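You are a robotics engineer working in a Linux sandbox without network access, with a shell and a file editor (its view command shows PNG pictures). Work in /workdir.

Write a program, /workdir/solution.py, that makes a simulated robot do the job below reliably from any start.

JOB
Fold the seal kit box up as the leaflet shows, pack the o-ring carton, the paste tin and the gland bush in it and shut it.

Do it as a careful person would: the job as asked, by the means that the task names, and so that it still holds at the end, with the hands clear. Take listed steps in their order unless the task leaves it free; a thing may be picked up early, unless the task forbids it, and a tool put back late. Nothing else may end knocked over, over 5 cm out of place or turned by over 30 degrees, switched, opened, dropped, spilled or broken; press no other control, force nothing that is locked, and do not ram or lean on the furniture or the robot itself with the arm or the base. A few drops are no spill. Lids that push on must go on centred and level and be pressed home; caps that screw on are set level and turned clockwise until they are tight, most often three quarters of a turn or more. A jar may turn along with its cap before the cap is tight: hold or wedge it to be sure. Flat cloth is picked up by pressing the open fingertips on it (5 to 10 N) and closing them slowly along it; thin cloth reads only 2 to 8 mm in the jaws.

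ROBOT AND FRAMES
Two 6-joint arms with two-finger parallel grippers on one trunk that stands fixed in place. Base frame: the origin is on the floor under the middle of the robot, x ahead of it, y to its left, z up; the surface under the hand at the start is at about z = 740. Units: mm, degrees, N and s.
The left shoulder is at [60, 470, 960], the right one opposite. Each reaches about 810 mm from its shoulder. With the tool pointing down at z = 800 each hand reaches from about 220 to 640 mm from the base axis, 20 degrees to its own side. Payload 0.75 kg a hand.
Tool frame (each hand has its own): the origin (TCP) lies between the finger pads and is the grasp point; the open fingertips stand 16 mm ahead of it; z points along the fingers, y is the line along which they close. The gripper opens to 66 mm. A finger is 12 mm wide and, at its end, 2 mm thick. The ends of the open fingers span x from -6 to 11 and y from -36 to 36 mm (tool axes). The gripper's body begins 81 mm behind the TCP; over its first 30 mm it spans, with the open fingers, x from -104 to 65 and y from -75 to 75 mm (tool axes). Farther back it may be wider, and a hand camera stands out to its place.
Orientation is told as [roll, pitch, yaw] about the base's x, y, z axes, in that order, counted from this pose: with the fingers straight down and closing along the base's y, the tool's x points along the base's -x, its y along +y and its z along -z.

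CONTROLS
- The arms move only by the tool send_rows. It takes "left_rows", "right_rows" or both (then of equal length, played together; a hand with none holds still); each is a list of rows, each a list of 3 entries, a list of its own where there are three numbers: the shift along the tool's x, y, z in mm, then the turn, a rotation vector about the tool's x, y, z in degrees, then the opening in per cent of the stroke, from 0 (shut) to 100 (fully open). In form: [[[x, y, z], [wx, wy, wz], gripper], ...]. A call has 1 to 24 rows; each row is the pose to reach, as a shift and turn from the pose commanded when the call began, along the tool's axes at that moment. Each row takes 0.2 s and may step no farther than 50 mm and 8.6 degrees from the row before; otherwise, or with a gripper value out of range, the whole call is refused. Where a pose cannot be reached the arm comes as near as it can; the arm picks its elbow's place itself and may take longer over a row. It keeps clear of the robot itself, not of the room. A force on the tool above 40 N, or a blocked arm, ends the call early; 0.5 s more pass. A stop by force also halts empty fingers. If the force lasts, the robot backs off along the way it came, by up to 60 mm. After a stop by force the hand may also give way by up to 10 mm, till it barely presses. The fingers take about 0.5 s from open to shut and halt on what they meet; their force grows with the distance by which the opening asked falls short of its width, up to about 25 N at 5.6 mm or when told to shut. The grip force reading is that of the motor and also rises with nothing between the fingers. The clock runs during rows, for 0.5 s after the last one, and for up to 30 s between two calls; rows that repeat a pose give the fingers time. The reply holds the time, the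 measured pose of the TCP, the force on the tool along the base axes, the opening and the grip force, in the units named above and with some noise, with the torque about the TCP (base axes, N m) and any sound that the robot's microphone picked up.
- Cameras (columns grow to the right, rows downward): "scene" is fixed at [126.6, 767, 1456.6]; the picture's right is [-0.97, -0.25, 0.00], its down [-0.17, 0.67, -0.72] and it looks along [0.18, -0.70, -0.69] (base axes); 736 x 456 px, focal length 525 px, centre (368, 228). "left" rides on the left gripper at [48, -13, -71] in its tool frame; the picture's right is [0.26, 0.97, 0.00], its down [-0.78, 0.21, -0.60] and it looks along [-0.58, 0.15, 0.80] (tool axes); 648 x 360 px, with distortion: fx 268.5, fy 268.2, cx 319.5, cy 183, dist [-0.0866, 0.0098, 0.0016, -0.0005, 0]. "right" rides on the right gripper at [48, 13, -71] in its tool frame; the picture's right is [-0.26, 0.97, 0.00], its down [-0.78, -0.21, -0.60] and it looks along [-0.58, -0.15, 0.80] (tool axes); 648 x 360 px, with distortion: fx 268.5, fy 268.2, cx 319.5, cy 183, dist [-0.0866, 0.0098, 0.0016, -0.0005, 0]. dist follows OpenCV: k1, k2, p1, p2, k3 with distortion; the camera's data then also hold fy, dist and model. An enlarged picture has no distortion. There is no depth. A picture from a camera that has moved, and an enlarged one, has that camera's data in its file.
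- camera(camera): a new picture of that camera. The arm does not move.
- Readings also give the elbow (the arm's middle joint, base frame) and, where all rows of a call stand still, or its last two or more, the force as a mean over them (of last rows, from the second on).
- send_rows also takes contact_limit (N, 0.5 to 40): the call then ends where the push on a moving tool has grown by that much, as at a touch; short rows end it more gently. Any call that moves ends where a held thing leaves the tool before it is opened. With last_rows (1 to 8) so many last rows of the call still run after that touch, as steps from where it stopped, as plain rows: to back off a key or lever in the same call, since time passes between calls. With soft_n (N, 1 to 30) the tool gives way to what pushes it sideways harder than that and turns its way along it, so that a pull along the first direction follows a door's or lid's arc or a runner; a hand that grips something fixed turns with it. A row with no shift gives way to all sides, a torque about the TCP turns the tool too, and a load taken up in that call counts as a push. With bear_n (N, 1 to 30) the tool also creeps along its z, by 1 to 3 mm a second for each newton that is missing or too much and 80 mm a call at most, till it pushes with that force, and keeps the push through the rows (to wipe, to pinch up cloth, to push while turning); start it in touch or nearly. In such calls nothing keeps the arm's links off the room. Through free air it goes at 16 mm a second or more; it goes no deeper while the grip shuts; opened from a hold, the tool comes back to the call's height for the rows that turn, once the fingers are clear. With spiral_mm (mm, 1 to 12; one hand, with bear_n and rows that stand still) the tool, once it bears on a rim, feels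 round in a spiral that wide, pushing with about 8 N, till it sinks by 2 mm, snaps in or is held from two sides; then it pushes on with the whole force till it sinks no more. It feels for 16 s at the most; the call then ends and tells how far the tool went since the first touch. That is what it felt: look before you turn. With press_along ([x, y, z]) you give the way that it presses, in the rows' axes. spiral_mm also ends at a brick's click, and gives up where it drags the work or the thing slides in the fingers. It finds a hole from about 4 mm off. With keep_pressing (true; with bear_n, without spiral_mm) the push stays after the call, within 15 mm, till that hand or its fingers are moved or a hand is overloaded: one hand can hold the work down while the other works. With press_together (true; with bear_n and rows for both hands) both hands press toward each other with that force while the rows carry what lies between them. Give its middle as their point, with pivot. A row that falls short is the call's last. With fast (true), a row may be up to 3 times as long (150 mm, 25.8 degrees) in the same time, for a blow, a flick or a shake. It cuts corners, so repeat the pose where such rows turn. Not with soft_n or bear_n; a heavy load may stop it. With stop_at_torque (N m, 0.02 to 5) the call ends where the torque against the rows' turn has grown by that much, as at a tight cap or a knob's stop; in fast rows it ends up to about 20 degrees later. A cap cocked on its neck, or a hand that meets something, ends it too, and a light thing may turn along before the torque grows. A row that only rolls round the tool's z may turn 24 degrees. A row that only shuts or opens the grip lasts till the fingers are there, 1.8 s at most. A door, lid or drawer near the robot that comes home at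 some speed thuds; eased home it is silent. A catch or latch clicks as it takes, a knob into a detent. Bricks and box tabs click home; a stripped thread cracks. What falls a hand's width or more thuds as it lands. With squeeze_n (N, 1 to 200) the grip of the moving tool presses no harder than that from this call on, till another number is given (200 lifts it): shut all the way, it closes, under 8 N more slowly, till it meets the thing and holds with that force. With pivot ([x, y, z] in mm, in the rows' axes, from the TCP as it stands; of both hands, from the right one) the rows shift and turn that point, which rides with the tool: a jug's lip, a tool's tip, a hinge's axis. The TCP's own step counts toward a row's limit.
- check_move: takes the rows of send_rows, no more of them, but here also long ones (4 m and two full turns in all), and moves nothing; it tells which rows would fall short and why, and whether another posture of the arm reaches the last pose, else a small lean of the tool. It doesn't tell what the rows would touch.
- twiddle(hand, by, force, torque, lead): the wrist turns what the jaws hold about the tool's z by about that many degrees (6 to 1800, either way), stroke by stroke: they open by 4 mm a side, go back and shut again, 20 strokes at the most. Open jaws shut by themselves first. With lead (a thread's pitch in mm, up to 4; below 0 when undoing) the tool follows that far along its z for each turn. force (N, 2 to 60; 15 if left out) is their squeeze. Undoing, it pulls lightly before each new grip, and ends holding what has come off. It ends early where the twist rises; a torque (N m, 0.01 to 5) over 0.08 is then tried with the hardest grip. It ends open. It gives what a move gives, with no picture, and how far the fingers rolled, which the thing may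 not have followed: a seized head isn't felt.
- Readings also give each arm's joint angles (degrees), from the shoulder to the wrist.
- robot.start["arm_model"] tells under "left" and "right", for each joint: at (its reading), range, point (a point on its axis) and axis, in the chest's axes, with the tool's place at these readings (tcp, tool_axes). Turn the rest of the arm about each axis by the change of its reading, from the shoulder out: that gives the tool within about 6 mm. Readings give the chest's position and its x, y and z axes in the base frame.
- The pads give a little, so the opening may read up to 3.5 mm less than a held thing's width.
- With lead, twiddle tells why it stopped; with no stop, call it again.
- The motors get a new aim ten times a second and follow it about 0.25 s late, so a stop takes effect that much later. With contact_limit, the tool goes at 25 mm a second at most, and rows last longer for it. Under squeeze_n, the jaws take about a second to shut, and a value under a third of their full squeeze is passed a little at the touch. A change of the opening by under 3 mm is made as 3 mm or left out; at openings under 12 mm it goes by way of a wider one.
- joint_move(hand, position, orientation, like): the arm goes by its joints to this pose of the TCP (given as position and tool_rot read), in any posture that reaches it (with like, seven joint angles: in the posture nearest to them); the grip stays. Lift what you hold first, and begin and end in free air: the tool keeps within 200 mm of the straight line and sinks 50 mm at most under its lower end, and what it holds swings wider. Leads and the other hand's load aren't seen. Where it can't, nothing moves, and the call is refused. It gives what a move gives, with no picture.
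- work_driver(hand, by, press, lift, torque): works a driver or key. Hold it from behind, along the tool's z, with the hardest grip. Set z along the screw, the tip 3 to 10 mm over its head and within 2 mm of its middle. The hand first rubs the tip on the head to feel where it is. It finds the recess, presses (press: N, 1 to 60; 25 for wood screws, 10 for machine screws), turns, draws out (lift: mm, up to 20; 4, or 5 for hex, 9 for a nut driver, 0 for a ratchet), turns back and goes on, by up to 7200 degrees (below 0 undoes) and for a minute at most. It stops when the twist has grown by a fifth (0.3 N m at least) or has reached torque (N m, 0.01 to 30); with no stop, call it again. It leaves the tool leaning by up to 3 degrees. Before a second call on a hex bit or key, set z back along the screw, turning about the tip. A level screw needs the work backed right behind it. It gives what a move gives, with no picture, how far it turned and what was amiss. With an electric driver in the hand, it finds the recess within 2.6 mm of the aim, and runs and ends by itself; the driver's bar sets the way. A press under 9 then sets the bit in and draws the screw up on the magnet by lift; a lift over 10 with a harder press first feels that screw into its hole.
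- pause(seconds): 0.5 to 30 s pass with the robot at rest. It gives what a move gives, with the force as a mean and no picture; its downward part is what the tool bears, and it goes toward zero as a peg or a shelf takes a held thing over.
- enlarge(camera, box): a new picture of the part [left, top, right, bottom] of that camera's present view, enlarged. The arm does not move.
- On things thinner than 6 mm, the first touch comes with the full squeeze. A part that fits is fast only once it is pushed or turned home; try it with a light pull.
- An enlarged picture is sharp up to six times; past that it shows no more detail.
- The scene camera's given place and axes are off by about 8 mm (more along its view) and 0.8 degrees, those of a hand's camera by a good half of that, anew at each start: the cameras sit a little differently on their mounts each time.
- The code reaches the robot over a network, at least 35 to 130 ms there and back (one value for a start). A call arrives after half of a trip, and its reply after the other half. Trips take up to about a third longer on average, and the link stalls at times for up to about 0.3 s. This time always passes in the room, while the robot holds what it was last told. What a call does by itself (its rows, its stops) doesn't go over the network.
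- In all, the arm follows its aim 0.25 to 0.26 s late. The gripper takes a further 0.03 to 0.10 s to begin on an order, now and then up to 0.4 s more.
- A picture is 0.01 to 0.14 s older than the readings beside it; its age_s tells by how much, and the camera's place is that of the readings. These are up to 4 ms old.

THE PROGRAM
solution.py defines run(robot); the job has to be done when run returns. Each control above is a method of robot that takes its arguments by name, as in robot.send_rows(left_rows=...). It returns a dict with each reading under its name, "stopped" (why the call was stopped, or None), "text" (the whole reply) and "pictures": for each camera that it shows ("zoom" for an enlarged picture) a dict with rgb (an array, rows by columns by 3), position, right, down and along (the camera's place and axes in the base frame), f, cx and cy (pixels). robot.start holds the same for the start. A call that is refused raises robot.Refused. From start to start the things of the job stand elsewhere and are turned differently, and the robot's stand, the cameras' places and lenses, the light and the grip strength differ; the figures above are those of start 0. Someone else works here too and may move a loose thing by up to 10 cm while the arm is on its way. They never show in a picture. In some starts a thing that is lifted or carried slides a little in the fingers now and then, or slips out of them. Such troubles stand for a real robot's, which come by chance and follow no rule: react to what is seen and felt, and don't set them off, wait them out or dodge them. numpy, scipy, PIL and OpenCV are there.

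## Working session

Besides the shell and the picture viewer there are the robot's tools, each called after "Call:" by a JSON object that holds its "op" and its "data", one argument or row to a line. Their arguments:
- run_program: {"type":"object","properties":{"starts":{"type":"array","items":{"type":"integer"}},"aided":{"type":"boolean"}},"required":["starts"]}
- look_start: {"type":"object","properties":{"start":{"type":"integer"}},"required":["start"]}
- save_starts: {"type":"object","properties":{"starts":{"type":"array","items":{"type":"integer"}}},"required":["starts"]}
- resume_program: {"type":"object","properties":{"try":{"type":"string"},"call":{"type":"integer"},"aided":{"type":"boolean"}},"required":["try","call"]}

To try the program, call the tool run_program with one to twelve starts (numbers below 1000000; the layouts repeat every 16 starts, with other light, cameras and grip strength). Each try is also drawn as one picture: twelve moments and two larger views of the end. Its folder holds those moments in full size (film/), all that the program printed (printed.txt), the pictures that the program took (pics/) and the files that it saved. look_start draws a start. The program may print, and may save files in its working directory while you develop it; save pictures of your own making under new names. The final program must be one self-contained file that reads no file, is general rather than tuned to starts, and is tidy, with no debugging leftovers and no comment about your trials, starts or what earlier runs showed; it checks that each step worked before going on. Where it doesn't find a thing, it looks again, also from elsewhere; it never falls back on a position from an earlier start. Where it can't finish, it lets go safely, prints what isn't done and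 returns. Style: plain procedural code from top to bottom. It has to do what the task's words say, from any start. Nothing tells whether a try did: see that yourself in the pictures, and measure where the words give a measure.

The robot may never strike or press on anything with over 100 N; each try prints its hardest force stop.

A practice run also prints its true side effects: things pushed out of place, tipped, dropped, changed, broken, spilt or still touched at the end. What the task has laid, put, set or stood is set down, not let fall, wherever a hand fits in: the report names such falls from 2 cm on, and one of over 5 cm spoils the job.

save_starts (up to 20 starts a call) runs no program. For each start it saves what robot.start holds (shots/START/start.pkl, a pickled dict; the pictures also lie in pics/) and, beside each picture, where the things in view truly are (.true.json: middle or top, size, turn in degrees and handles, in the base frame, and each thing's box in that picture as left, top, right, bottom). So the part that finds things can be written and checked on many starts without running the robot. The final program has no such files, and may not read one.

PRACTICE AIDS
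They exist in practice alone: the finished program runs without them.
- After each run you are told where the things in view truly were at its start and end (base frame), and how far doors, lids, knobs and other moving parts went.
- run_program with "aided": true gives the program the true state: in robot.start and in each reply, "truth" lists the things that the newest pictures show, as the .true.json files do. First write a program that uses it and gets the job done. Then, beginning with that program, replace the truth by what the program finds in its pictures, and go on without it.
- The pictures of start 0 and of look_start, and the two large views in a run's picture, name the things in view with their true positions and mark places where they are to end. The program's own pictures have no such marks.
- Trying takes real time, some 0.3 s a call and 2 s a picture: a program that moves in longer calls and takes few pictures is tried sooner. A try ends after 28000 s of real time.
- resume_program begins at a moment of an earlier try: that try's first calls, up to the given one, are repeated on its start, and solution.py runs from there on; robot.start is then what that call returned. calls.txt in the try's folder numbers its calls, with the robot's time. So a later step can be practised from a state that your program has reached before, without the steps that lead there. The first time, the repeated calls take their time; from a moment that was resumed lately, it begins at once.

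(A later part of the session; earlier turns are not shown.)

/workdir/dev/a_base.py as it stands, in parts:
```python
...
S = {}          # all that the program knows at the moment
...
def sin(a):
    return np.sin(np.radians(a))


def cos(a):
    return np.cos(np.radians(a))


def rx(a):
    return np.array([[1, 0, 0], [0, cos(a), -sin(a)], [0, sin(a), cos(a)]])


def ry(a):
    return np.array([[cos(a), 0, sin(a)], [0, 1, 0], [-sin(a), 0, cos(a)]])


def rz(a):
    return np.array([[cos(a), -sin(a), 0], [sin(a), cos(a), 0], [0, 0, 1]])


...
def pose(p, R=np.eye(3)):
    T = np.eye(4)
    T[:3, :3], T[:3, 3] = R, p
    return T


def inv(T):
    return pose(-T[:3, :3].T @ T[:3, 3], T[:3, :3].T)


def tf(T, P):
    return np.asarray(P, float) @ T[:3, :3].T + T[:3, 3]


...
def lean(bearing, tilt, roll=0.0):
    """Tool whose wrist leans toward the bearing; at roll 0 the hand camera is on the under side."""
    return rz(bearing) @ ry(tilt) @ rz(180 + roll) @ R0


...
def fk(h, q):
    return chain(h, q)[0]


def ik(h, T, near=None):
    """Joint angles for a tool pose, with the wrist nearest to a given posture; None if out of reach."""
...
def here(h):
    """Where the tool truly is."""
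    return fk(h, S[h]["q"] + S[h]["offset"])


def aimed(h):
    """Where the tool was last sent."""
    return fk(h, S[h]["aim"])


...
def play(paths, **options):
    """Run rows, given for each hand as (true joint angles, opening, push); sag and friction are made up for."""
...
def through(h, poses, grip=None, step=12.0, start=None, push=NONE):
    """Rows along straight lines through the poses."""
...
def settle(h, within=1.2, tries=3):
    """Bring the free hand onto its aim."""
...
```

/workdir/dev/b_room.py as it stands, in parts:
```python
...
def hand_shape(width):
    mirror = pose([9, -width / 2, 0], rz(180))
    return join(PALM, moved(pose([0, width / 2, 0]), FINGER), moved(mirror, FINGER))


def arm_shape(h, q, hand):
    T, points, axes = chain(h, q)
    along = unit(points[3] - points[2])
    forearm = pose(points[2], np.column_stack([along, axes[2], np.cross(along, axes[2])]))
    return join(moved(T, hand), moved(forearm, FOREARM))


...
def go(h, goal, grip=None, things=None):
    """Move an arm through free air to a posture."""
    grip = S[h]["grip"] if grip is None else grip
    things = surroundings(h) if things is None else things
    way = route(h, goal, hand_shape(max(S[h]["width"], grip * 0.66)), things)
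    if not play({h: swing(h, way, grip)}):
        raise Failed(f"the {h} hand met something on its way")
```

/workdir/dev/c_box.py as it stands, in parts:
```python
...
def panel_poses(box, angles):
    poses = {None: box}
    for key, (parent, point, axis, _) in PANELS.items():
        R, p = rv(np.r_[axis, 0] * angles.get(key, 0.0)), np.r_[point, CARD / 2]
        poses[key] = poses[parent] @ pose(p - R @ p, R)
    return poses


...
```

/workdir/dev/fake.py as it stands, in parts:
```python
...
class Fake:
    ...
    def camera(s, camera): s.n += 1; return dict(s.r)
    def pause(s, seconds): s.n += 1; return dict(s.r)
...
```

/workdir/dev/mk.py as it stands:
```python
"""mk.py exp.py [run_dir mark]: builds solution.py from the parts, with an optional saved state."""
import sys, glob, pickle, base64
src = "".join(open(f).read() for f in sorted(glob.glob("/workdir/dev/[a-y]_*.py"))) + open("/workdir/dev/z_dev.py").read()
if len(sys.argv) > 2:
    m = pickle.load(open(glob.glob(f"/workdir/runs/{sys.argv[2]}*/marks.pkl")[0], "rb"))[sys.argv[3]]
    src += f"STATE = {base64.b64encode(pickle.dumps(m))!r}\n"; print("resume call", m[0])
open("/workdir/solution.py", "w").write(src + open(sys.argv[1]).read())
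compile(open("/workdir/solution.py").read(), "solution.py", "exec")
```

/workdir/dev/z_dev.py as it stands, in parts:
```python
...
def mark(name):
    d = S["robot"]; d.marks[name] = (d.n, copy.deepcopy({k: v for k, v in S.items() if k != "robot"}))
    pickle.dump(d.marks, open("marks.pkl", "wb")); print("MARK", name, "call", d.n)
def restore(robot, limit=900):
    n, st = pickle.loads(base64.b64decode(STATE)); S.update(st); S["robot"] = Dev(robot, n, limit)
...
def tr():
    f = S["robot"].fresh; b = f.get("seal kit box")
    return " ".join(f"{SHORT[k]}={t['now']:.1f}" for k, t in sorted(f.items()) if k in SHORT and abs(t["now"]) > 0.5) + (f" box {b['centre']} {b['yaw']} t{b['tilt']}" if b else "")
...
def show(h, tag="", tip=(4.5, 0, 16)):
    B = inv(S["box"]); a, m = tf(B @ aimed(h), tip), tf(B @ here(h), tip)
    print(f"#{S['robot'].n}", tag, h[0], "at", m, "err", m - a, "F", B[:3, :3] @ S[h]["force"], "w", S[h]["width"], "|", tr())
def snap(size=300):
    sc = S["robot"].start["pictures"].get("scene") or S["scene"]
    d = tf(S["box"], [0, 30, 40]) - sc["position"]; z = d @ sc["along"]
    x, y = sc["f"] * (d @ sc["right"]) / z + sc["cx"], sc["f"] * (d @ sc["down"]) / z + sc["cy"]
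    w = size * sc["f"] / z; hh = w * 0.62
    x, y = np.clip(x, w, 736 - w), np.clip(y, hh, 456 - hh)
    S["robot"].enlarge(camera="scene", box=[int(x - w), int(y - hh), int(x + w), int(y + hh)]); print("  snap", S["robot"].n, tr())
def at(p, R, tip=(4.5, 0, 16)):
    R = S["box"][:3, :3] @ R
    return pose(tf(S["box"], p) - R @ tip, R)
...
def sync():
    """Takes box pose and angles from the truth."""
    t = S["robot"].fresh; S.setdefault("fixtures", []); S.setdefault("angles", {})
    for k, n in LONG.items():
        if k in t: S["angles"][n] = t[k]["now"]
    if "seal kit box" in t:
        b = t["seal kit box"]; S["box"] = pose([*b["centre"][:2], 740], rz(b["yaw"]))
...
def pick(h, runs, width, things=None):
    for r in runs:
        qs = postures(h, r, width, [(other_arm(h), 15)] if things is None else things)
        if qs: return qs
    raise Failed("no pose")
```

Call:
{"op": "resume_program", "data": {
  "try": "025_start12",
  "call": 32,
  "aided": true
}}

```text
start 12: the program ran to its end; ended at 81 s after 27 calls; force stops 0; side effects: kit box front is still touched; kit box right side is still touched; picture: runs/028_start12/film.png
truly, at the start (base frame, mm): seal kit box middle [312.0, 55.0, 741.0], turned -3.0 degrees; o-ring carton middle [492.0, -113.0, 750.0], turned -86.0 degrees; seal kit box inside top [312.0, 57.0, 743.0], turned -3.0 degrees; paste tin middle [343.0, -240.0, 749.0], turned -52.0 degrees; gland bush middle [261.0, -166.0, 750.0], turned -93.0 degrees; jack ram middle [432.0, -407.0, 820.0], turned -90.0 degrees; seal kit box inner wall middle [302.0, -109.0, 741.0], turned to -0.0 degrees (shut 90.0, open 0.0); seal kit box wall top middle [304.0, -81.0, 741.0], turned to -0.0 degrees (shut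 90.0, open 0.0); wiper ring middle [344.0, -409.0, 769.0], turned -90.0 degrees; seal kit box right front ear middle [417.0, -58.0, 741.0], turned to -0.0 degrees (shut 90.0, open 0.0); seal kit box front wall middle [306.0, -52.0, 741.0], turned to -0.0 degrees (shut 90.0, open 0.0); seal kit box left side middle [200.0, 62.0, 741.0], turned to -0.0 degrees (shut 90.0, open 0.0); seal kit box back wall middle [318.0, 162.0, 741.0], turned to -0.0 degrees (shut 90.0, open 0.0); oil tank middle [512.0, -417.0, 808.0], turned -90.0 degrees; seal kit box left front ear middle [194.0, -46.0, 741.0], turned to -0.0 degrees (shut 90.0, open 0.0); seal kit box left back ear middle [206.0, 168.0, 741.0], turned to 0.0 degrees (shut 90.0, open 0.0)
truly, at the end (base frame, mm): seal kit box middle [272.0, 58.0, 746.0], turned 6.0 degrees; o-ring carton middle [492.0, -113.0, 750.0], turned -86.0 degrees; seal kit box inside top [272.0, 60.0, 747.0], turned 6.0 degrees; paste tin middle [343.0, -240.0, 749.0], turned -52.0 degrees; gland bush middle [261.0, -166.0, 750.0], turned -93.0 degrees; seal kit box wall top middle [285.0, -77.0, 742.0], turned to 1.3 degrees (shut 90.0, open 0.0); seal kit box front wall middle [282.0, -48.0, 742.0], turned to 2.7 degrees (shut 90.0, open 0.0); seal kit box right side middle [378.0, 68.0, 761.0], turned to 37.2 degrees (shut 90.0, open 0.0); seal kit box inner wall middle [288.0, -105.0, 742.0], turned to 0.2 degrees (shut 90.0, open 0.0); seal kit box right back ear middle [367.0, 174.0, 767.0], turned to -0.0 degrees (shut 90.0, open 0.0); seal kit box right front ear middle [388.0, -39.0, 756.0], turned to 1.2 degrees (shut 90.0, open 0.0); seal kit box left front ear middle [171.0, -60.0, 741.0], turned to 1.2 degrees (shut 90.0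, open 0.0); seal kit box back wall middle [261.0, 165.0, 751.0], turned to -1.4 degrees (shut 90.0, open 0.0); seal kit box left side middle [160.0, 47.0, 746.0], turned to -0.0 degrees (shut 90.0, open 0.0); seal kit box right lid wing middle [352.0, 280.0, 753.0], turned to 0.0 degrees (shut 90.0, open 0.0); seal kit box lid middle [251.0, 266.0, 753.0], turned to -0.4 degrees (shut 90.0, open 0.0)
truly, parts that move: seal kit box inner wall turns from 90 (shut) to 0 (open) degrees: -0 at the start, -0 to 0.2 on the way, 0.2 at the end; seal kit box wall top turns from 90 (shut) to 0 (open) degrees: -0 at the start, -0 to 2.2 on the way, 1.3 at the end; seal kit box right front ear turns from 90 (shut) to 0 (open) degrees: -0 at the start, -0 to 2.2 on the way, 1.2 at the end; seal kit box front wall turns from 90 (shut) to 0 (open) degrees: -0 at the start, -0 to 3.6 on the way, 2.7 at the end; seal kit box left side turns from 90 (shut) to 0 (open) degrees: -0 at the start, -0 to -0 on the way, -0 at the end; seal kit box back wall turns from 90 (shut) to 0 (open) degrees: -0 at the start, -2.2 to -0 on the way, -1.4 at the end; seal kit box left front ear turns from 90 (shut) to 0 (open) degrees: -0 at the start, -0 to 1.3 on the way, 1.2 at the end; seal kit box left back ear turns from 90 (shut) to 0 (open) degrees: 0 at the start, 0 to 0 on the way, 0 at the end
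[array([  52.4,   28.8,  110.6,   36.2,   23.8, -155.7]), array([  52.4,   32.6,  110.5,   42. ,   20.9, -161.9])]
#41 hold r at [  18.7 -124.3    3.8] err [-1.3  0.7 -0.2] F [ 2.2  1.8 11.6] w 0.0 | far=14.5 box [296.0, 58.0, 742.0] -3.0 t0
43 beside out [57.8  1.4  2. ] F [ 11.  -10.4  -1. ] far=14.5 box [296.0, 58.0, 742.0] -3.0 t0
44 touch out [44.8 -1.4  2.1] F [14.1 -9.1 -2.1] far=14.8 box [296.0, 58.0, 742.0] -3.0 t0
MARK touch call 44
45 peak 30 out [39.9  0.4  8.7] F [13.  -8.5 -4.8] far=25.2 box [295.0, 58.0, 742.0] -2.0 t0
46   back 10 out [44.7 -0.7  7.4] F [-10.4   9.7   1.9] back=-0.7 front=0.6 nearF=1.3 farF=0.6 far=17.0 box [294.0, 58.0, 742.0] -2.0 t1
47   back 20 out [46.  -1.9  3.5] F [-11.9   9.6   1.8] nearF=1.3 farF=0.6 far=15.9 box [294.0, 58.0, 742.0] -2.0 t0
48 peak 45 out [33.2  0.1 18.6] F [13.  -8.7 -5. ] back=-1.4 front=3.0 nearF=1.2 farF=1.0 far=32.4 box [290.0, 58.0, 746.0] -1.0 t3
49   back 10 out [38.6  0.2 17.3] F [-9.3  8.4  1.5] back=-2.2 front=3.6 nearF=1.2 lid=-0.9 farF=2.2 far=22.8 top=1.2 box [290.0, 58.0, 747.0] -1.0 t4
50   back 20 out [43.3 -1.7 11. ] F [-9.7  7.9  0.6] nearF=1.2 farF=1.3 far=15.9 top=1.2 box [290.0, 58.0, 742.0] -1.0 t0
51   back 30 out [45.6 -1.5  2.2] F [-10.5   8.9   2. ] nearF=1.2 farF=1.3 far=15.9 top=1.2 box [290.0, 58.0, 742.0] -1.0 t0
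52 peak 60 out [24.3  0.1 25.8] F [12.2 -6.9 -4.7] back=-1.5 front=3.2 nearF=1.2 farF=1.2 far=35.0 top=2.2 box [281.0, 59.0, 751.0] 2.0 t5
53   back 10 out [32.3  0.3 27.3] F [-7.3  7.1  1.8] nearF=1.2 farF=1.2 far=15.5 top=1.3 box [280.0, 59.0, 742.0] 3.0 t0
54   back 20 out [37.9 -1.6 20.7] F [-9.   7.7  1.8] nearF=1.2 farF=1.2 far=15.5 top=1.3 box [280.0, 59.0, 742.0] 3.0 t0
55   back 30 out [42.2 -1.  14.6] F [-9.4  7.5  1.7] nearF=1.2 farF=1.2 far=15.5 top=1.3 box [280.0, 59.0, 742.0] 3.0 t0
56   back 40 out [43.7 -1.   6.5] F [-11.    8.9   1.8] nearF=1.2 farF=1.2 far=15.5 top=1.3 box [280.0, 59.0, 742.0] 3.0 t0
57 peak 75 out [15.8  2.3 33.2] F [11.4 -7.  -5.6] back=-1.4 front=2.7 nearF=1.2 farF=1.2 far=37.2 top=1.3 box [272.0, 58.0, 746.0] 6.0 t3
MARK end call 57
  snap 59 back=-1.4 front=2.7 nearF=1.2 farF=1.2 far=37.2 top=1.3 box [272.0, 58.0, 746.0] 6.0 t3
```

```bash
cd /workdir; cut -c1-200 runs/028_start12/printed.txt | head -40; ls runs/028_start12/pics
```

```text
[array([  52.4,   28.8,  110.6,   36.2,   23.8, -155.7]), array([  52.4,   32.6,  110.5,   42. ,   20.9, -161.9])]
#41 hold r at [  18.7 -124.3    3.8] err [-1.3  0.7 -0.2] F [ 2.2  1.8 11.6] w 0.0 | far=14.5 box [296.0, 58.0, 742.0] -3.0 t0
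43 beside out [57.8  1.4  2. ] F [ 11.  -10.4  -1. ] far=14.5 box [296.0, 58.0, 742.0] -3.0 t0
44 touch out [44.8 -1.4  2.1] F [14.1 -9.1 -2.1] far=14.8 box [296.0, 58.0, 742.0] -3.0 t0
MARK touch call 44
45 peak 30 out [39.9  0.4  8.7] F [13.  -8.5 -4.8] far=25.2 box [295.0, 58.0, 742.0] -2.0 t0
46   back 10 out [44.7 -0.7  7.4] F [-10.4   9.7   1.9] back=-0.7 front=0.6 nearF=1.3 farF=0.6 far=17.0 box [294.0, 58.0, 742.0] -2.0 t1
47   back 20 out [46.  -1.9  3.5] F [-11.9   9.6   1.8] nearF=1.3 farF=0.6 far=15.9 box [294.0, 58.0, 742.0] -2.0 t0
48 peak 45 out [33.2  0.1 18.6] F [13.  -8.7 -5. ] back=-1.4 front=3.0 nearF=1.2 farF=1.0 far=32.4 box [290.0, 58.0, 746.0] -1.0 t3
49   back 10 out [38.6  0.2 17.3] F [-9.3  8.4  1.5] back=-2.2 front=3.6 nearF=1.2 lid=-0.9 farF=2.2 far=22.8 top=1.2 box [290.0, 58.0, 747.0] -1.0 t4
50   back 20 out [43.3 -1.7 11. ] F [-9.7  7.9  0.6] nearF=1.2 farF=1.3 far=15.9 top=1.2 box [290.0, 58.0, 742.0] -1.0 t0
51   back 30 out [45.6 -1.5  2.2] F [-10.5   8.9   2. ] nearF=1.2 farF=1.3 far=15.9 top=1.2 box [290.0, 58.0, 742.0] -1.0 t0
52 peak 60 out [24.3  0.1 25.8] F [12.2 -6.9 -4.7] back=-1.5 front=3.2 nearF=1.2 farF=1.2 far=35.0 top=2.2 box [281.0, 59.0, 751.0] 2.0 t5
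53   back 10 out [32.3  0.3 27.3] F [-7.3  7.1  1.8] nearF=1.2 farF=1.2 far=15.5 top=1.3 box [280.0, 59.0, 742.0] 3.0 t0
54   back 20 out [37.9 -1.6 20.7] F [-9.   7.7  1.8] nearF=1.2 farF=1.2 far=15.5 top=1.3 box [280.0, 59.0, 742.0] 3.0 t0
55   back 30 out [42.2 -1.  14.6] F [-9.4  7.5  1.7] nearF=1.2 farF=1.2 far=15.5 top=1.3 box [280.0, 59.0, 742.0] 3.0 t0
56   back 40 out [43.7 -1.   6.5] F [-11.    8.9   1.8] nearF=1.2 farF=1.2 far=15.5 top=1.3 box [280.0, 59.0, 742.0] 3.0 t0
57 peak 75 out [15.8  2.3 33.2] F [11.4 -7.  -5.6] back=-1.4 front=2.7 nearF=1.2 farF=1.2 far=37.2 top=1.3 box [272.0, 58.0, 746.0] 6.0 t3
MARK end call 57
  snap 59 back=-1.4 front=2.7 nearF=1.2 farF=1.2 far=37.2 top=1.3 box [272.0, 58.0, 746.0] 6.0 t3
042_left.json
042_left.png
073_left.json
073_left.png
074_zoom.json
074_zoom.png
```

```bash
cd /workdir; cat > dev/x13.py <<'EOF'
def run(robot):
    restore(robot); h = "left"; v = 55; L = 52.0
    S["robot"].camera(camera=h); S["fixtures"] = []; S["angles"] = {"far": 14.5}
    S["box"] = pose([296, 58, 740], rz(-3.2)); K = S["box"] @ pose([86.5, v, 1.5])
    A = lambda: S["robot"].fresh.get("right side", {"now": 14.5})["now"]
    def sh(t):
        T = inv(K) @ here(h); w = S[h]["width"] / 2
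        print(S["robot"].n, t, "out", tf(T, [4.5, -w, 16]), "F", K[:3, :3].T @ S[h]["force"], tr())
    def T_(a, phi, under=11.0, r=L - 1):
        R = rx(-12) @ lean(0, phi - a, -90); p = ry(-a) @ [r, 0, -1.5]
        return K @ pose(p - R @ [4.5, -33, 16 - under], R)
    ph = lambda a: 38 + (a - 15) * 0.6
    tip = (4.5, 0, 17)
    play({h: through(h, [pose([0, 0, 50]) @ aimed(h)], 100)})
    go(h, ik(h, pose([12, 0, 40]) @ T_(15, 38)), things=[])
    lefts = [(arm_shape(h, ik(h, T_(a, ph(a))), hand_shape(66)), 10) for a in (15, 60, 90, 115)]
    qs = pick("right", [[at([50, -45, z], lean(b, t, r), tip) for z in (30, 4)] for t in (30, 38, 45) for b in (-90, -110, -70) for r in (0, 90, -90, 180)], 0, lefts)
    print(qs)
    go("right", qs[0], 0); T = fk("right", qs[1])
    play({"right": through("right", [pose([0, 0, 6]) @ T])}); settle("right")
    play({"right": [(qs[1], 0, np.array([0, 0, -f])) for f in (3, 10, 18, 25, 25)]}); show("right", "hold", tip)
    a0 = A()
    play({h: through(h, [pose([12, 0, 0]) @ T_(a0, 38)])}); settle(h); sh("beside")
    play({h: through(h, [T_(a0, 38)], push=[-3, 0, 0])}); sh("touch"); mark("touch")
    now = a0
    for peak in (45, 60, 75, 90, 105, 120):
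        play({h: [r for a in np.arange(now + 5, peak + 1, 5) for r in through(h, [T_(a, ph(a))], step=600, push=ry(-a) @ [0, 0, 4])[-1:]]}); sh(f"peak {peak}"); now = peak
        if A() < peak - 25: break
        for back in (15, 30, 45):
            now = max(15, peak - back)
            play({h: through(h, [T_(a, ph(a)) for a in (now + 7, now)], step=6)}); sh(f"  back {back}")
            if A() > now + 8 or now == 15: break
    mark("end"); S["robot"].camera(camera=h); snap()
EOF
python3 dev/mk.py dev/x13.py 025 c2 && time timeout 60 python3 dev/fake.py 12 | tail -12
```

```text
resume call 32
[array([ 53.6,  39.6,  90.4,  34.8,  28.7, -60.9]), array([ 53.6,  42.9,  90.2,  38.3,  26.2, -64.9])]
#39 hold r at [ 50. -45.   4.] err [0. 0. 0.] F [-1.1 -0.4 -0.3] w 0.0 |  box [312.0, 55.0, 741.0] -3.0 t0
40 beside out [57.3 -1.4  1.4] F [0.3 0.5 0.3]  box [312.0, 55.0, 741.0] -3.0 t0
41 touch out [45.4 -2.1  1.4] F [0.3 0.5 0.3]  box [312.0, 55.0, 741.0] -3.0 t0
MARK touch call 41
42 peak 45 out [35.3 -2.2 24.1] F [0.3 0.5 0.3]  box [312.0, 55.0, 741.0] -3.0 t0
MARK end call 42
  snap 44  box [312.0, 55.0, 741.0] -3.0 t0
calls 12
real	0m0.562s
user	0m0.615s
sys	0m0.053s
```

Call:
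{"op": "resume_program", "data": {
  "try": "025_start12",
  "call": 32,
  "aided": true
}}

```text
start 12: the program ran to its end; ended at 108 s after 40 calls; force stops 0; side effects: kit box is still touched; kit box right side is still touched; picture: runs/029_start12/film.png
truly, at the start (base frame, mm): seal kit box middle [312.0, 55.0, 741.0], turned -3.0 degrees; o-ring carton middle [492.0, -113.0, 750.0], turned -86.0 degrees; seal kit box inside top [312.0, 57.0, 743.0], turned -3.0 degrees; paste tin middle [343.0, -240.0, 749.0], turned -52.0 degrees; gland bush middle [261.0, -166.0, 750.0], turned -93.0 degrees; jack ram middle [432.0, -407.0, 820.0], turned -90.0 degrees; seal kit box inner wall middle [302.0, -109.0, 741.0], turned to -0.0 degrees (shut 90.0, open 0.0); seal kit box wall top middle [304.0, -81.0, 741.0], turned to -0.0 degrees (shut 90.0, open 0.0); wiper ring middle [344.0, -409.0, 769.0], turned -90.0 degrees; seal kit box right front ear middle [417.0, -58.0, 741.0], turned to -0.0 degrees (shut 90.0, open 0.0); seal kit box front wall middle [306.0, -52.0, 741.0], turned to -0.0 degrees (shut 90.0, open 0.0); seal kit box left side middle [200.0, 62.0, 741.0], turned to -0.0 degrees (shut 90.0, open 0.0); seal kit box back wall middle [318.0, 162.0, 741.0], turned to -0.0 degrees (shut 90.0, open 0.0); oil tank middle [512.0, -417.0, 808.0], turned -90.0 degrees; seal kit box left front ear middle [194.0, -46.0, 741.0], turned to -0.0 degrees (shut 90.0, open 0.0); seal kit box left back ear middle [206.0, 168.0, 741.0], turned to 0.0 degrees (shut 90.0, open 0.0)
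truly, at the end (base frame, mm): seal kit box middle [293.0, 56.0, 741.0], turned -1.0 degrees; o-ring carton middle [492.0, -113.0, 750.0], turned -86.0 degrees; seal kit box inside top [293.0, 58.0, 743.0], turned -1.0 degrees; paste tin middle [343.0, -240.0, 749.0], turned -52.0 degrees; gland bush middle [261.0, -166.0, 750.0], turned -93.0 degrees; seal kit box right back ear middle [388.0, 162.0, 766.0], turned to 0.0 degrees (shut 90.0, open 0.0); seal kit box right side middle [387.0, 56.0, 766.0], turned to 72.4 degrees (shut 90.0, open 0.0); seal kit box right front ear middle [387.0, -52.0, 766.0], turned to -1.3 degrees (shut 90.0, open 0.0); seal kit box front wall middle [292.0, -51.0, 742.0], turned to 0.1 degrees (shut 90.0, open 0.0); seal kit box back wall middle [294.0, 164.0, 742.0], turned to 0.0 degrees (shut 90.0, open 0.0); seal kit box wall top middle [292.0, -80.0, 742.0], turned to 0.0 degrees (shut 90.0, open 0.0); seal kit box inner wall middle [292.0, -108.0, 742.0], turned to -0.0 degrees (shut 90.0, open 0.0); seal kit box right lid wing middle [397.0, 268.0, 742.0], turned to 0.0 degrees (shut 90.0, open 0.0); seal kit box left side middle [181.0, 57.0, 742.0], turned to 0.0 degrees (shut 90.0, open 0.0); seal kit box lid middle [295.0, 266.0, 742.0], turned to -0.0 degrees (shut 90.0, open 0.0); seal kit box left back ear middle [182.0, 164.0, 742.0], turned to 0.0 degrees (shut 90.0, open 0.0)
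truly, parts that move: seal kit box inner wall turns from 90 (shut) to 0 (open) degrees: -0 at the start, -0 to -0 on the way, -0 at the end; seal kit box wall top turns from 90 (shut) to 0 (open) degrees: -0 at the start, -0 to -0 on the way, 0 at the end; seal kit box right front ear turns from 90 (shut) to 0 (open) degrees: -0 at the start, -5.7 to -0 on the way, -1.3 at the end; seal kit box front wall turns from 90 (shut) to 0 (open) degrees: -0 at the start, -0 to 0.2 on the way, 0.1 at the end; seal kit box left side turns from 90 (shut) to 0 (open) degrees: -0 at the start, -0 to -0 on the way, 0 at the end; seal kit box back wall turns from 90 (shut) to 0 (open) degrees: -0 at the start, -0 to -0 on the way, 0 at the end; seal kit box left front ear turns from 90 (shut) to 0 (open) degrees: -0 at the start, -0 to -0 on the way, 0 at the end; seal kit box left back ear turns from 90 (shut) to 0 (open) degrees: 0 at the start, 0 to 0 on the way, 0 at the end
9.7] far=14.5 box [296.0, 58.0, 741.0] -3.0 t0
47 touch out [49.1  0.2  3.1] F [11.9 -3.2  2.2] far=14.5 box [296.0, 58.0, 741.0] -3.0 t0
MARK touch call 47
48 peak 45 out [36.6  0.4 21.8] F [12.2 -4.4 -3.3] far=41.4 box [296.0, 58.0, 741.0] -3.0 t0
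49   back 15 out [42.5  0.9 11.4] F [-4.4  3.5  2.2] far=27.2 box [296.0, 58.0, 741.0] -3.0 t0
50   back 30 out [44.1  1.   2.9] F [-8.1  7.1  7.4] far=17.8 box [296.0, 58.0, 741.0] -3.0 t0
51 peak 60 out [26.8  1.2 29.3] F [11.3 -3.  -2.5] far=57.6 box [296.0, 58.0, 741.0] -3.0 t0
52   back 15 out [36.1  0.5 20.1] F [-5.   4.5  1. ] far=41.6 box [296.0, 58.0, 741.0] -3.0 t0
53   back 30 out [39.6  0.9  9.4] F [-5.9  4.7  1.5] far=30.1 box [296.0, 58.0, 741.0] -3.0 t0
54   back 45 out [40.1 -2.   3.2] F [-11.9   7.2  10.2] far=26.2 box [296.0, 58.0, 741.0] -3.0 t0
55 peak 75 out [ 7.6 -2.2 29.6] F [10.2 -5.2 -5.2] far=82.0 box [296.0, 58.0, 741.0] -3.0 t0
56   back 15 out [23.4 -0.1 28. ] F [-4.3  3.3  2.8] far=61.6 box [296.0, 58.0, 741.0] -3.0 t0
57   back 30 out [32.   0.3 19.9] F [-6.3  5.1  2. ] far=46.8 box [296.0, 58.0, 741.0] -3.0 t0
58   back 45 out [37.7 -0.8  9.4] F [-6.9  3.8  1.6] far=39.2 box [296.0, 58.0, 741.0] -3.0 t0
59 peak 90 out [-1.8 -0.5 32.4] F [11.3 -5.5 -5.2] far=97.6 box [296.0, 58.0, 741.0] -3.0 t0
60   back 15 out [13.1 -0.4 33.3] F [-3.8  3.8  1.4] far=76.3 box [296.0, 58.0, 741.0] -3.0 t0
61   back 30 out [23.9 -0.2 28.3] F [-4.9  3.8  2.4] far=61.0 box [296.0, 58.0, 741.0] -3.0 t0
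62   back 45 out [31.4  0.  19.8] F [-6.7  4.9  2.8] far=47.7 box [296.0, 58.0, 741.0] -3.0 t0
63 peak 105 out [-8.7  1.3 33.6] F [12.  -5.1 -3.3] farF=-5.0 far=107.7 box [296.0, 58.0, 741.0] -2.0 t0
64   back 15 out [ 1.9  0.5 36.2] F [-2.8  4.7  2.2] farF=-1.1 far=90.2 box [295.0, 58.0, 741.0] -2.0 t0
65   back 30 out [13.1 -0.2 32.8] F [-4.9  4.1  2.1] farF=-1.1 far=74.6 box [295.0, 58.0, 741.0] -2.0 t0
66   back 45 out [22.7 -0.5 26.8] F [-6.7  4.5  1.6] farF=-1.1 far=60.7 box [295.0, 58.0, 741.0] -2.0 t0
67 peak 120 out [-13.1   1.8  34.7] F [12.5 -5.7  3.3] farF=-5.7 far=108.8 box [293.0, 57.0, 741.0] -1.0 t0
68   back 15 out [-9.  -0.3 36.7] F [-3.3  4.1  3.2] farF=-1.3 far=101.4 box [293.0, 56.0, 741.0] -1.0 t0
69   back 30 out [ 0.2 -0.8 35.6] F [-4.1  4.4  2.3] farF=-1.3 far=88.2 box [293.0, 56.0, 741.0] -1.0 t0
70   back 45 out [11.8 -1.  32.3] F [-4.1  3.6  1.8] farF=-1.3 far=72.5 box [293.0, 56.0, 741.0] -1.0 t0
MARK end call 70
  snap 72 farF=-1.3 far=72.5 box [293.0, 56.0, 741.0] -1.0 t0
```

```bash
cd /workdir; cat > dev/x15.py <<'EOF'
def run(robot):
    restore(robot); h = "left"; v = 55
    S["robot"].camera(camera=h)
    A = lambda: S["robot"].fresh.get("right side", {"now": 50})["now"]
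    K = S["box"] @ pose([86.5, v, 1.5]); tip = (4.5, 0, 17)
    def sh(t):
        T = inv(K) @ here(h)
        print(S["robot"].n, t, "tip", tf(T, tip), "F", K[:3, :3].T @ S[h]["force"], tr())
    play({h: through(h, [pose([14, 0, 0]) @ aimed(h), pose([25, 0, 60]) @ aimed(h)])}); sh("free")
    S["robot"].pause(seconds=5); sh("5 s")
    r = "right"; T = aimed(r); T2 = pose([-45, 0, 0]) @ T
    play({r: through(r, [pose([0, 0, 15]) @ T, pose([0, 0, 15]) @ T2, pose([0, 0, 3]) @ T2])})
    q = ik(r, T2); play({r: [(q, 0, np.array([0, 0, -f])) for f in (3, 10, 18, 25, 25)]}); show(r, "hold", tip)
    S["box"] = pose([293, 56, 740], rz(-1.2)); K = S["box"] @ pose([86.5, v, 1.5])
    def T_(a, r=40):
        R = rx(-12) @ lean(0, np.interp(a, [40, 130], [38, 0]), -90); p = ry(-a) @ [r, 0, -5]
        return K @ pose(p - R @ tip, R)
    play({h: through(h, [pose([15, 0, 50]) @ T_(40)], 0) + through(h, [pose([15, 0, 0]) @ T_(40), T_(40)], 0, start=ik(h, pose([15, 0, 50]) @ T_(40)))}); sh("beside"); mark("beside")
    def arc(a, b, f=0): play({h: [(ik(h, T_(x)), 0, ry(-x) @ [0, 0, f]) for x in np.linspace(a, b, int(abs(b - a) / 7) + 2)[1:]]})
    arc(40, 105, 4); sh("105"); S["robot"].pause(seconds=20); sh("held"); arc(105, 35); sh("rest")
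    arc(35, 105, 4); sh("105 again"); arc(105, 35); sh("rest")
    arc(35, 105, 4); now = 105
    for a in (120, 135, 150, 165):
        arc(now, a, 4); now = a; sh(a)
        if A() < a - 20: break
    S["robot"].camera(camera=h); snap(); arc(now, 40); sh("rest"); mark("end")
EOF
python3 dev/mk.py dev/x15.py 029 end && time timeout 60 python3 dev/fake.py 12 | tail -4
```

```text
resume call 70
  snap 85  box [312.0, 55.0, 741.0] -3.0 t0
86 rest tip [33.9  0.  21.9] F [0.3 0.5 0.3]  box [312.0, 55.0, 741.0] -3.0 t0
MARK end call 86
calls 16
real	0m0.454s
user	0m0.528s
sys	0m0.081s
```

Call:
{"op": "resume_program", "data": {
  "try": "029_start12",
  "call": 70,
  "aided": true
}}

```text
start 12: the program ran to its end; ended at 167 s after 19 calls; force stops 0; side effects: kit box is still touched; picture: runs/030_start12/film.png
truly, at the start (base frame, mm): seal kit box middle [312.0, 55.0, 741.0], turned -3.0 degrees; o-ring carton middle [492.0, -113.0, 750.0], turned -86.0 degrees; seal kit box inside top [312.0, 57.0, 743.0], turned -3.0 degrees; paste tin middle [343.0, -240.0, 749.0], turned -52.0 degrees; gland bush middle [261.0, -166.0, 750.0], turned -93.0 degrees; jack ram middle [432.0, -407.0, 820.0], turned -90.0 degrees; seal kit box inner wall middle [302.0, -109.0, 741.0], turned to -0.0 degrees (shut 90.0, open 0.0); seal kit box wall top middle [304.0, -81.0, 741.0], turned to -0.0 degrees (shut 90.0, open 0.0); wiper ring middle [344.0, -409.0, 769.0], turned -90.0 degrees; seal kit box right front ear middle [417.0, -58.0, 741.0], turned to -0.0 degrees (shut 90.0, open 0.0); seal kit box front wall middle [306.0, -52.0, 741.0], turned to -0.0 degrees (shut 90.0, open 0.0); seal kit box left side middle [200.0, 62.0, 741.0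], turned to -0.0 degrees (shut 90.0, open 0.0); seal kit box back wall middle [318.0, 162.0, 741.0], turned to -0.0 degrees (shut 90.0, open 0.0); oil tank middle [512.0, -417.0, 808.0], turned -90.0 degrees; seal kit box left front ear middle [194.0, -46.0, 741.0], turned to -0.0 degrees (shut 90.0, open 0.0); seal kit box left back ear middle [206.0, 168.0, 741.0], turned to 0.0 degrees (shut 90.0, open 0.0)
truly, at the end (base frame, mm): seal kit box middle [293.0, 56.0, 741.0], turned 0.0 degrees; o-ring carton middle [492.0, -113.0, 750.0], turned -86.0 degrees; seal kit box inside top [293.0, 58.0, 743.0], turned 0.0 degrees; paste tin middle [343.0, -240.0, 749.0], turned -52.0 degrees; gland bush middle [261.0, -166.0, 750.0], turned -93.0 degrees; seal kit box right back ear middle [387.0, 162.0, 766.0], turned to -0.7 degrees (shut 90.0, open 0.0); seal kit box front wall middle [292.0, -51.0, 742.0], turned to 0.1 degrees (shut 90.0, open 0.0); seal kit box right side middle [386.0, 56.0, 766.0], turned to 74.7 degrees (shut 90.0, open 0.0); seal kit box wall top middle [292.0, -80.0, 742.0], turned to 0.0 degrees (shut 90.0, open 0.0); seal kit box right front ear middle [386.0, -52.0, 766.0], turned to -0.7 degrees (shut 90.0, open 0.0); seal kit box inner wall middle [292.0, -108.0, 742.0], turned to -0.0 degrees (shut 90.0, open 0.0); seal kit box left side middle [180.0, 57.0, 742.0], turned to 0.0 degrees (shut 90.0, open 0.0); seal kit box back wall middle [293.0, 163.0, 741.0], turned to 0.0 degrees (shut 90.0, open 0.0); seal kit box right lid wing middle [395.0, 268.0, 742.0], turned to 0.0 degrees (shut 90.0, open 0.0); seal kit box left back ear middle [181.0, 164.0, 742.0], turned to 0.0 degrees (shut 90.0, open 0.0); seal kit box lid middle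 [294.0, 265.0, 741.0], turned to -0.0 degrees (shut 90.0, open 0.0)
truly, parts that move: seal kit box inner wall turns from 90 (shut) to 0 (open) degrees: -0 at the start, -0 to -0 on the way, -0 at the end; seal kit box wall top turns from 90 (shut) to 0 (open) degrees: -0 at the start, -0 to -0 on the way, 0 at the end; seal kit box right front ear turns from 90 (shut) to 0 (open) degrees: -0 at the start, -6.9 to -0 on the way, -0.7 at the end; seal kit box front wall turns from 90 (shut) to 0 (open) degrees: -0 at the start, -0 to 0.2 on the way, 0.1 at the end; seal kit box left side turns from 90 (shut) to 0 (open) degrees: -0 at the start, -0 to -0 on the way, 0 at the end; seal kit box back wall turns from 90 (shut) to 0 (open) degrees: -0 at the start, -0 to -0 on the way, 0 at the end; seal kit box left front ear turns from 90 (shut) to 0 (open) degrees: -0 at the start, -0 to -0 on the way, 0 at the end; seal kit box left back ear turns from 90 (shut) to 0 (open) degrees: 0 at the start, 0 to 0 on the way, 0 at the end
72 free tip [ 2.1 -1.  87.8] F [-0.2 -0.3 -5.9] farF=-1.3 far=58.8 box [293.0, 56.0, 741.0] -1.0 t0
73 5 s tip [ 2.1 -1.  87.8] F [-0.2 -0.3 -5.9] farF=-1.3 far=58.8 box [293.0, 56.0, 741.0] -1.0 t0
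#75 hold r at [  5.3 -47.4   5.7] err [0.2 0.1 1.7] F [ 1.7  2.  26.3] w 0.0 | farF=-1.3 far=58.8 box [293.0, 56.0, 741.0] -1.0 t0
76 beside tip [44.4  2.1 33.3] F [ 1.8 -1.5  0.7] farF=-1.3 far=58.8 box [293.0, 56.0, 741.0] -1.0 t0
MARK beside call 76
77 105 tip [-1.7  3.6 42.4] F [ 9.1 -6.3 -2.7] farF=-1.3 far=97.1 box [293.0, 56.0, 741.0] 0.0 t0
78 held tip [-1.7  3.6 42.4] F [ 9.1 -6.3 -2.7] farF=-1.3 far=97.6 box [293.0, 56.0, 741.0] 0.0 t0
79 rest tip [44.1  6.4 28. ] F [-13.1   7.6   3. ] farF=-1.3 far=58.8 box [293.0, 56.0, 741.0] 0.0 t0
80 105 again tip [-3.   3.4 44. ] F [ 9.8 -5.4 -2.3] farF=-1.3 far=97.8 box [293.0, 56.0, 741.0] 0.0 t0
81 rest tip [43.9  6.2 28. ] F [-12.7   8.    3. ] farF=-1.3 far=58.8 box [293.0, 56.0, 741.0] 0.0 t0
83 120 tip [-11.1   5.7  42.1] F [ 9.4 -5.8 -0.7] farF=-1.3 far=108.9 box [293.0, 56.0, 741.0] 0.0 t0
84 135 tip [-18.4   6.5  38.1] F [ 9.3 -4.   0. ] farF=-1.3 far=120.5 box [293.0, 56.0, 741.0] 0.0 t0
85 150 tip [-25.1   7.2  30.4] F [ 4.1 -2.   4.9] farF=-1.3 far=134.6 box [293.0, 56.0, 741.0] 0.0 t0
86 165 tip [-24.3   6.5  27. ] F [ 3.8  0.3 10.7] farB=-5.6 farF=-5.6 far=137.9 box [293.0, 56.0, 741.0] 0.0 t0
  snap 88 farB=-6.9 farF=-6.9 far=138.4 box [293.0, 56.0, 741.0] 0.0 t0
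89 rest tip [43.   6.9 29.4] F [-12.2   8.1   3.3] farB=-0.7 farF=-0.7 far=74.7 box [293.0, 56.0, 741.0] 0.0 t0
MARK end call 89
```

```bash
cd /workdir; cat > tmp/lay.py <<'EOF'
import json, numpy as np, glob
for st in range(16):
    th = {}
    for c in ("scene","left","right"):
        for t in json.load(open(f"shots/{st}/pics/000_{c}.true.json"))["things"]: th[t["name"]] = t
    b = th["seal kit box"]; a = np.radians(b["yaw"]); R = np.array([[np.cos(a), np.sin(a)],[-np.sin(a), np.cos(a)]])
    s = f"{st:2d} box {b['centre'][:2]} {b['yaw']:4.0f} | "
    for k in ("o-ring carton","paste tin","gland bush"):
        if k in th: p = np.array(th[k]["centre"][:2]); s += f"{k[:5]} {p.astype(int).tolist()} uv {(R@(p-b['centre'][:2])).round().astype(int).tolist()} | "
        else: s += f"{k[:5]} ? | "
    print(s, th.get("jack ram",{}).get("centre"))
EOF
python3 tmp/lay.py; ls tmp pics runs/030_start12/pics
```

```text
 0 box [321.0, 128.0]   21 | o-rin [228, -128] uv [-179, -206] | paste [409, -207] uv [-38, -344] | gland [439, -111] uv [25, -265] |  [382.0, -307.0, 820.0]
 1 box [305.0, 217.0]   31 | o-rin [258, -134] uv [-221, -277] | paste [469, -13] uv [22, -282] | gland [492, -104] uv [-5, -371] |  [382.0, -257.0, 820.0]
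 2 box [367.0, 116.0]   32 | o-rin [477, -101] uv [-22, -242] | paste [578, -107] uv [61, -301] | gland [300, -82] uv [-162, -132] |  [432.0, -207.0, 820.0]
 3 box [387.0, 79.0]   -1 | o-rin [402, -280] uv [21, -359] | paste [345, -177] uv [-38, -257] | gland [680, -222] uv [298, -296] |  [482.0, -407.0, 820.0]
 4 box [290.0, 115.0]   13 | o-rin [437, -105] uv [94, -247] | paste [241, -223] uv [-124, -318] | gland [380, -261] uv [3, -387] |  [382.0, -357.0, 820.0]
 5 box [399.0, 102.0]   16 | o-rin [274, -108] uv [-178, -167] | paste [496, -179] uv [16, -297] | gland [637, -136] uv [163, -294] |  [432.0, -307.0, 820.0]
 6 box [297.0, 114.0]   22 | o-rin [232, -237] uv [-192, -301] | paste [366, -128] uv [-27, -250] | gland [326, -233] uv [-103, -333] |  [382.0, -357.0, 820.0]
 7 box [370.0, 237.0]   -4 | o-rin [361, -25] uv [9, -262] | paste [570, -27] uv [218, -249] | gland [451, -92] uv [104, -323] |  [482.0, -207.0, 820.0]
 8 box [327.0, 69.0]   11 | o-rin [529, -208] uv [145, -310] | paste [356, -185] uv [-20, -255] | gland [249, -192] uv [-126, -241] |  [382.0, -307.0, 820.0]
 9 box [432.0, 154.0]   -6 | o-rin [434, -125] uv [31, -277] | paste [294, -25] uv [-119, -192] | gland [618, -99] uv [211, -232] |  [432.0, -257.0, 820.0]
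10 box [325.0, 134.0]   11 | o-rin [391, -115] uv [17, -257] | paste [417, -201] uv [26, -346] | gland [538, -41] uv [176, -212] |  [432.0, -307.0, 820.0]
11 box [429.0, 153.0]    0 | o-rin [336, -106] uv [-93, -259] | paste [562, -99] uv [133, -252] | gland [432, -113] uv [3, -266] |  [432.0, -307.0, 820.0]
12 box [312.0, 55.0]   -3 | o-rin [492, -113] uv [189, -158] | paste [343, -240] uv [46, -293] | gland [261, -166] uv [-39, -223] |  [432.0, -407.0, 820.0]
13 box [353.0, 116.0]   35 | o-rin [440, -203] uv [-112, -311] | paste [565, -158] uv [17, -346] | gland [251, -144] uv [-233, -154] |  [432.0, -307.0, 820.0]
14 box [400.0, 202.0]   26 | o-rin [377, -64] uv [-137, -229] | paste [477, -72] uv [-51, -280] | gland [516, 11] uv [21, -223] |  [432.0, -207.0, 820.0]
15 box [354.0, 189.0]  -17 | o-rin [281, -55] uv [2, -255] | paste [442, -172] uv [190, -319] | gland [302, -160] uv [52, -349] |  [382.0, -307.0, 820.0]
pics:

runs/030_start12/pics:
090_left.json
090_left.png
111_left.json
111_left.png
112_zoom.json
112_zoom.png

tmp:
a.png
b.png
cal.pkl
cal1.py
cal2.py
cal3.py
cal4.py
cal5.py
cal_12_left.png
cal_12_right.png
cal_8_left.png
cal_8_right.png
gr.py
lay.py
leaf0.png
leaf1.png
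log.pkl
marks.pkl
rect.png
rect.py
rect2.py
reg.py
s5.py
scenes0.png
scenes1.png
scenes2.png
scenes3.png
sv.py
sv2.py
sv3.py
t.py
top.py
```

View /workdir/tmp/leaf0.png

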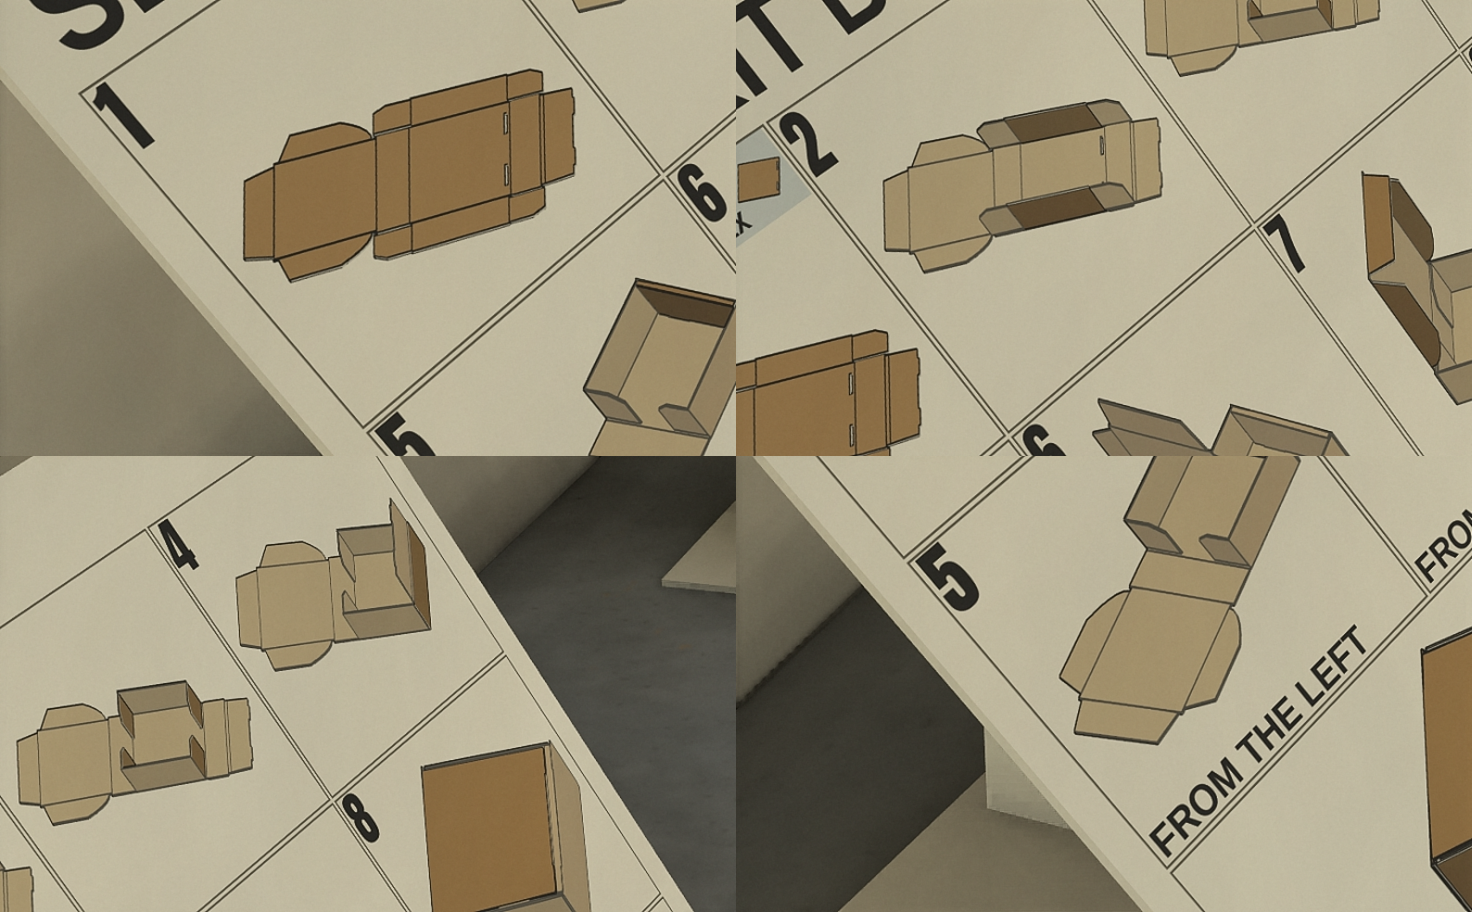

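View /workdir/runs/030_start12/pics/112_zoom.png

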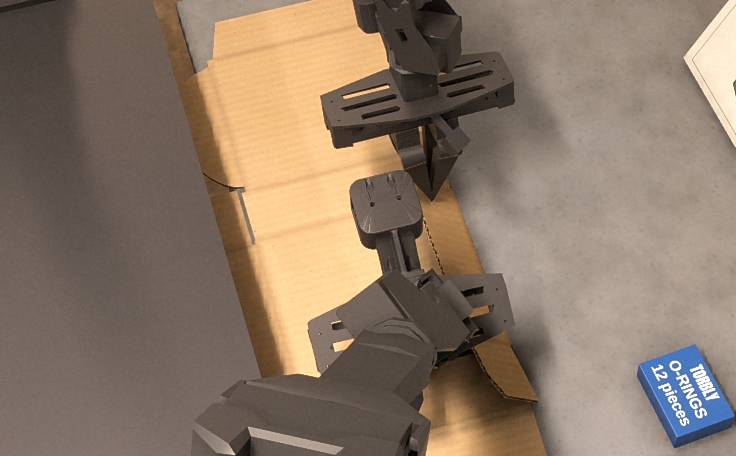

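```bash
cd /workdir; cat > dev/x16.py <<'EOF'
def run(robot):
    restore(robot); h = "left"; v = 55
    S["robot"].camera(camera=h)
    S["box"] = pose([293, 56, 740], rz(-0.2)); K = S["box"] @ pose([86.5, v, 1.5]); tip = (4.5, 0, 17)
    def sh(t):
        T = inv(K) @ here(h)
        print(S["robot"].n, t, "tip", tf(T, tip), "F", K[:3, :3].T @ S[h]["force"], tr())
    def T_(a, r=40):
        R = rx(-12) @ lean(0, np.interp(a, [40, 130], [38, 0]), -90); p = ry(-a) @ [r, 0, -5]
        return K @ pose(p - R @ tip, R)
    def arc(a, b, f=0): play({h: [(ik(h, T_(x)), 0, ry(-x) @ [0, 0, f]) for x in np.linspace(a, b, int(abs(b - a) / 7) + 2)[1:]]})
    arc(40, 145, 4); sh(145)
    for a, f in ((150, 10), (155, 15), (160, 20), (165, 25)):
        arc(a - 5, a, f); sh((a, f))
    arc(165, 60); sh("rest")
    play({h: through(h, [pose([10, 0, 60]) @ aimed(h)])}); sync(); S["angles"]["far"] = S["angles"].get("far") or 75
    # back ear
    for k, pk in enumerate((60, 100, 140, 170)):
        def E(a, r=42):
            P = panel_poses(S["box"], {"far": S["angles"]["far"], "far back ear": a})["far back ear"]
            R = S["box"][:3, :3] @ rx(-12) @ lean(0, 5, -90)
            return pose(tf(P, [86.5 + 28, 78.3 + r, -8]) - R @ tip, R)
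        a0 = S["angles"].get("far back ear", 0) - 14
        play({h: through(h, [pose([0, 0, 50]) @ E(a0), E(a0)])})
        play({h: through(h, [E(a) for a in np.arange(a0, pk + 1, 8)])}); sh(f"ear {pk}")
        play({h: through(h, [E(a) for a in np.arange(pk, pk * 0.3, -8)])}); 
        play({h: through(h, [pose([0, 0, 50]) @ aimed(h)])}); sh("  rest"); sync()
    S["robot"].camera(camera=h); snap(); mark("end")
EOF
python3 dev/mk.py dev/x16.py 030 end && time timeout 60 python3 dev/fake.py 12 | tail -4
```

```text
resume call 89
113   rest tip [43.6 47.4 86.6] F [0.3 0.5 0.3]  box [312.0, 55.0, 741.0] -3.0 t0
  snap 115  box [312.0, 55.0, 741.0] -3.0 t0
MARK end call 115
calls 26
real	0m0.540s
user	0m0.649s
sys	0m0.038s
```

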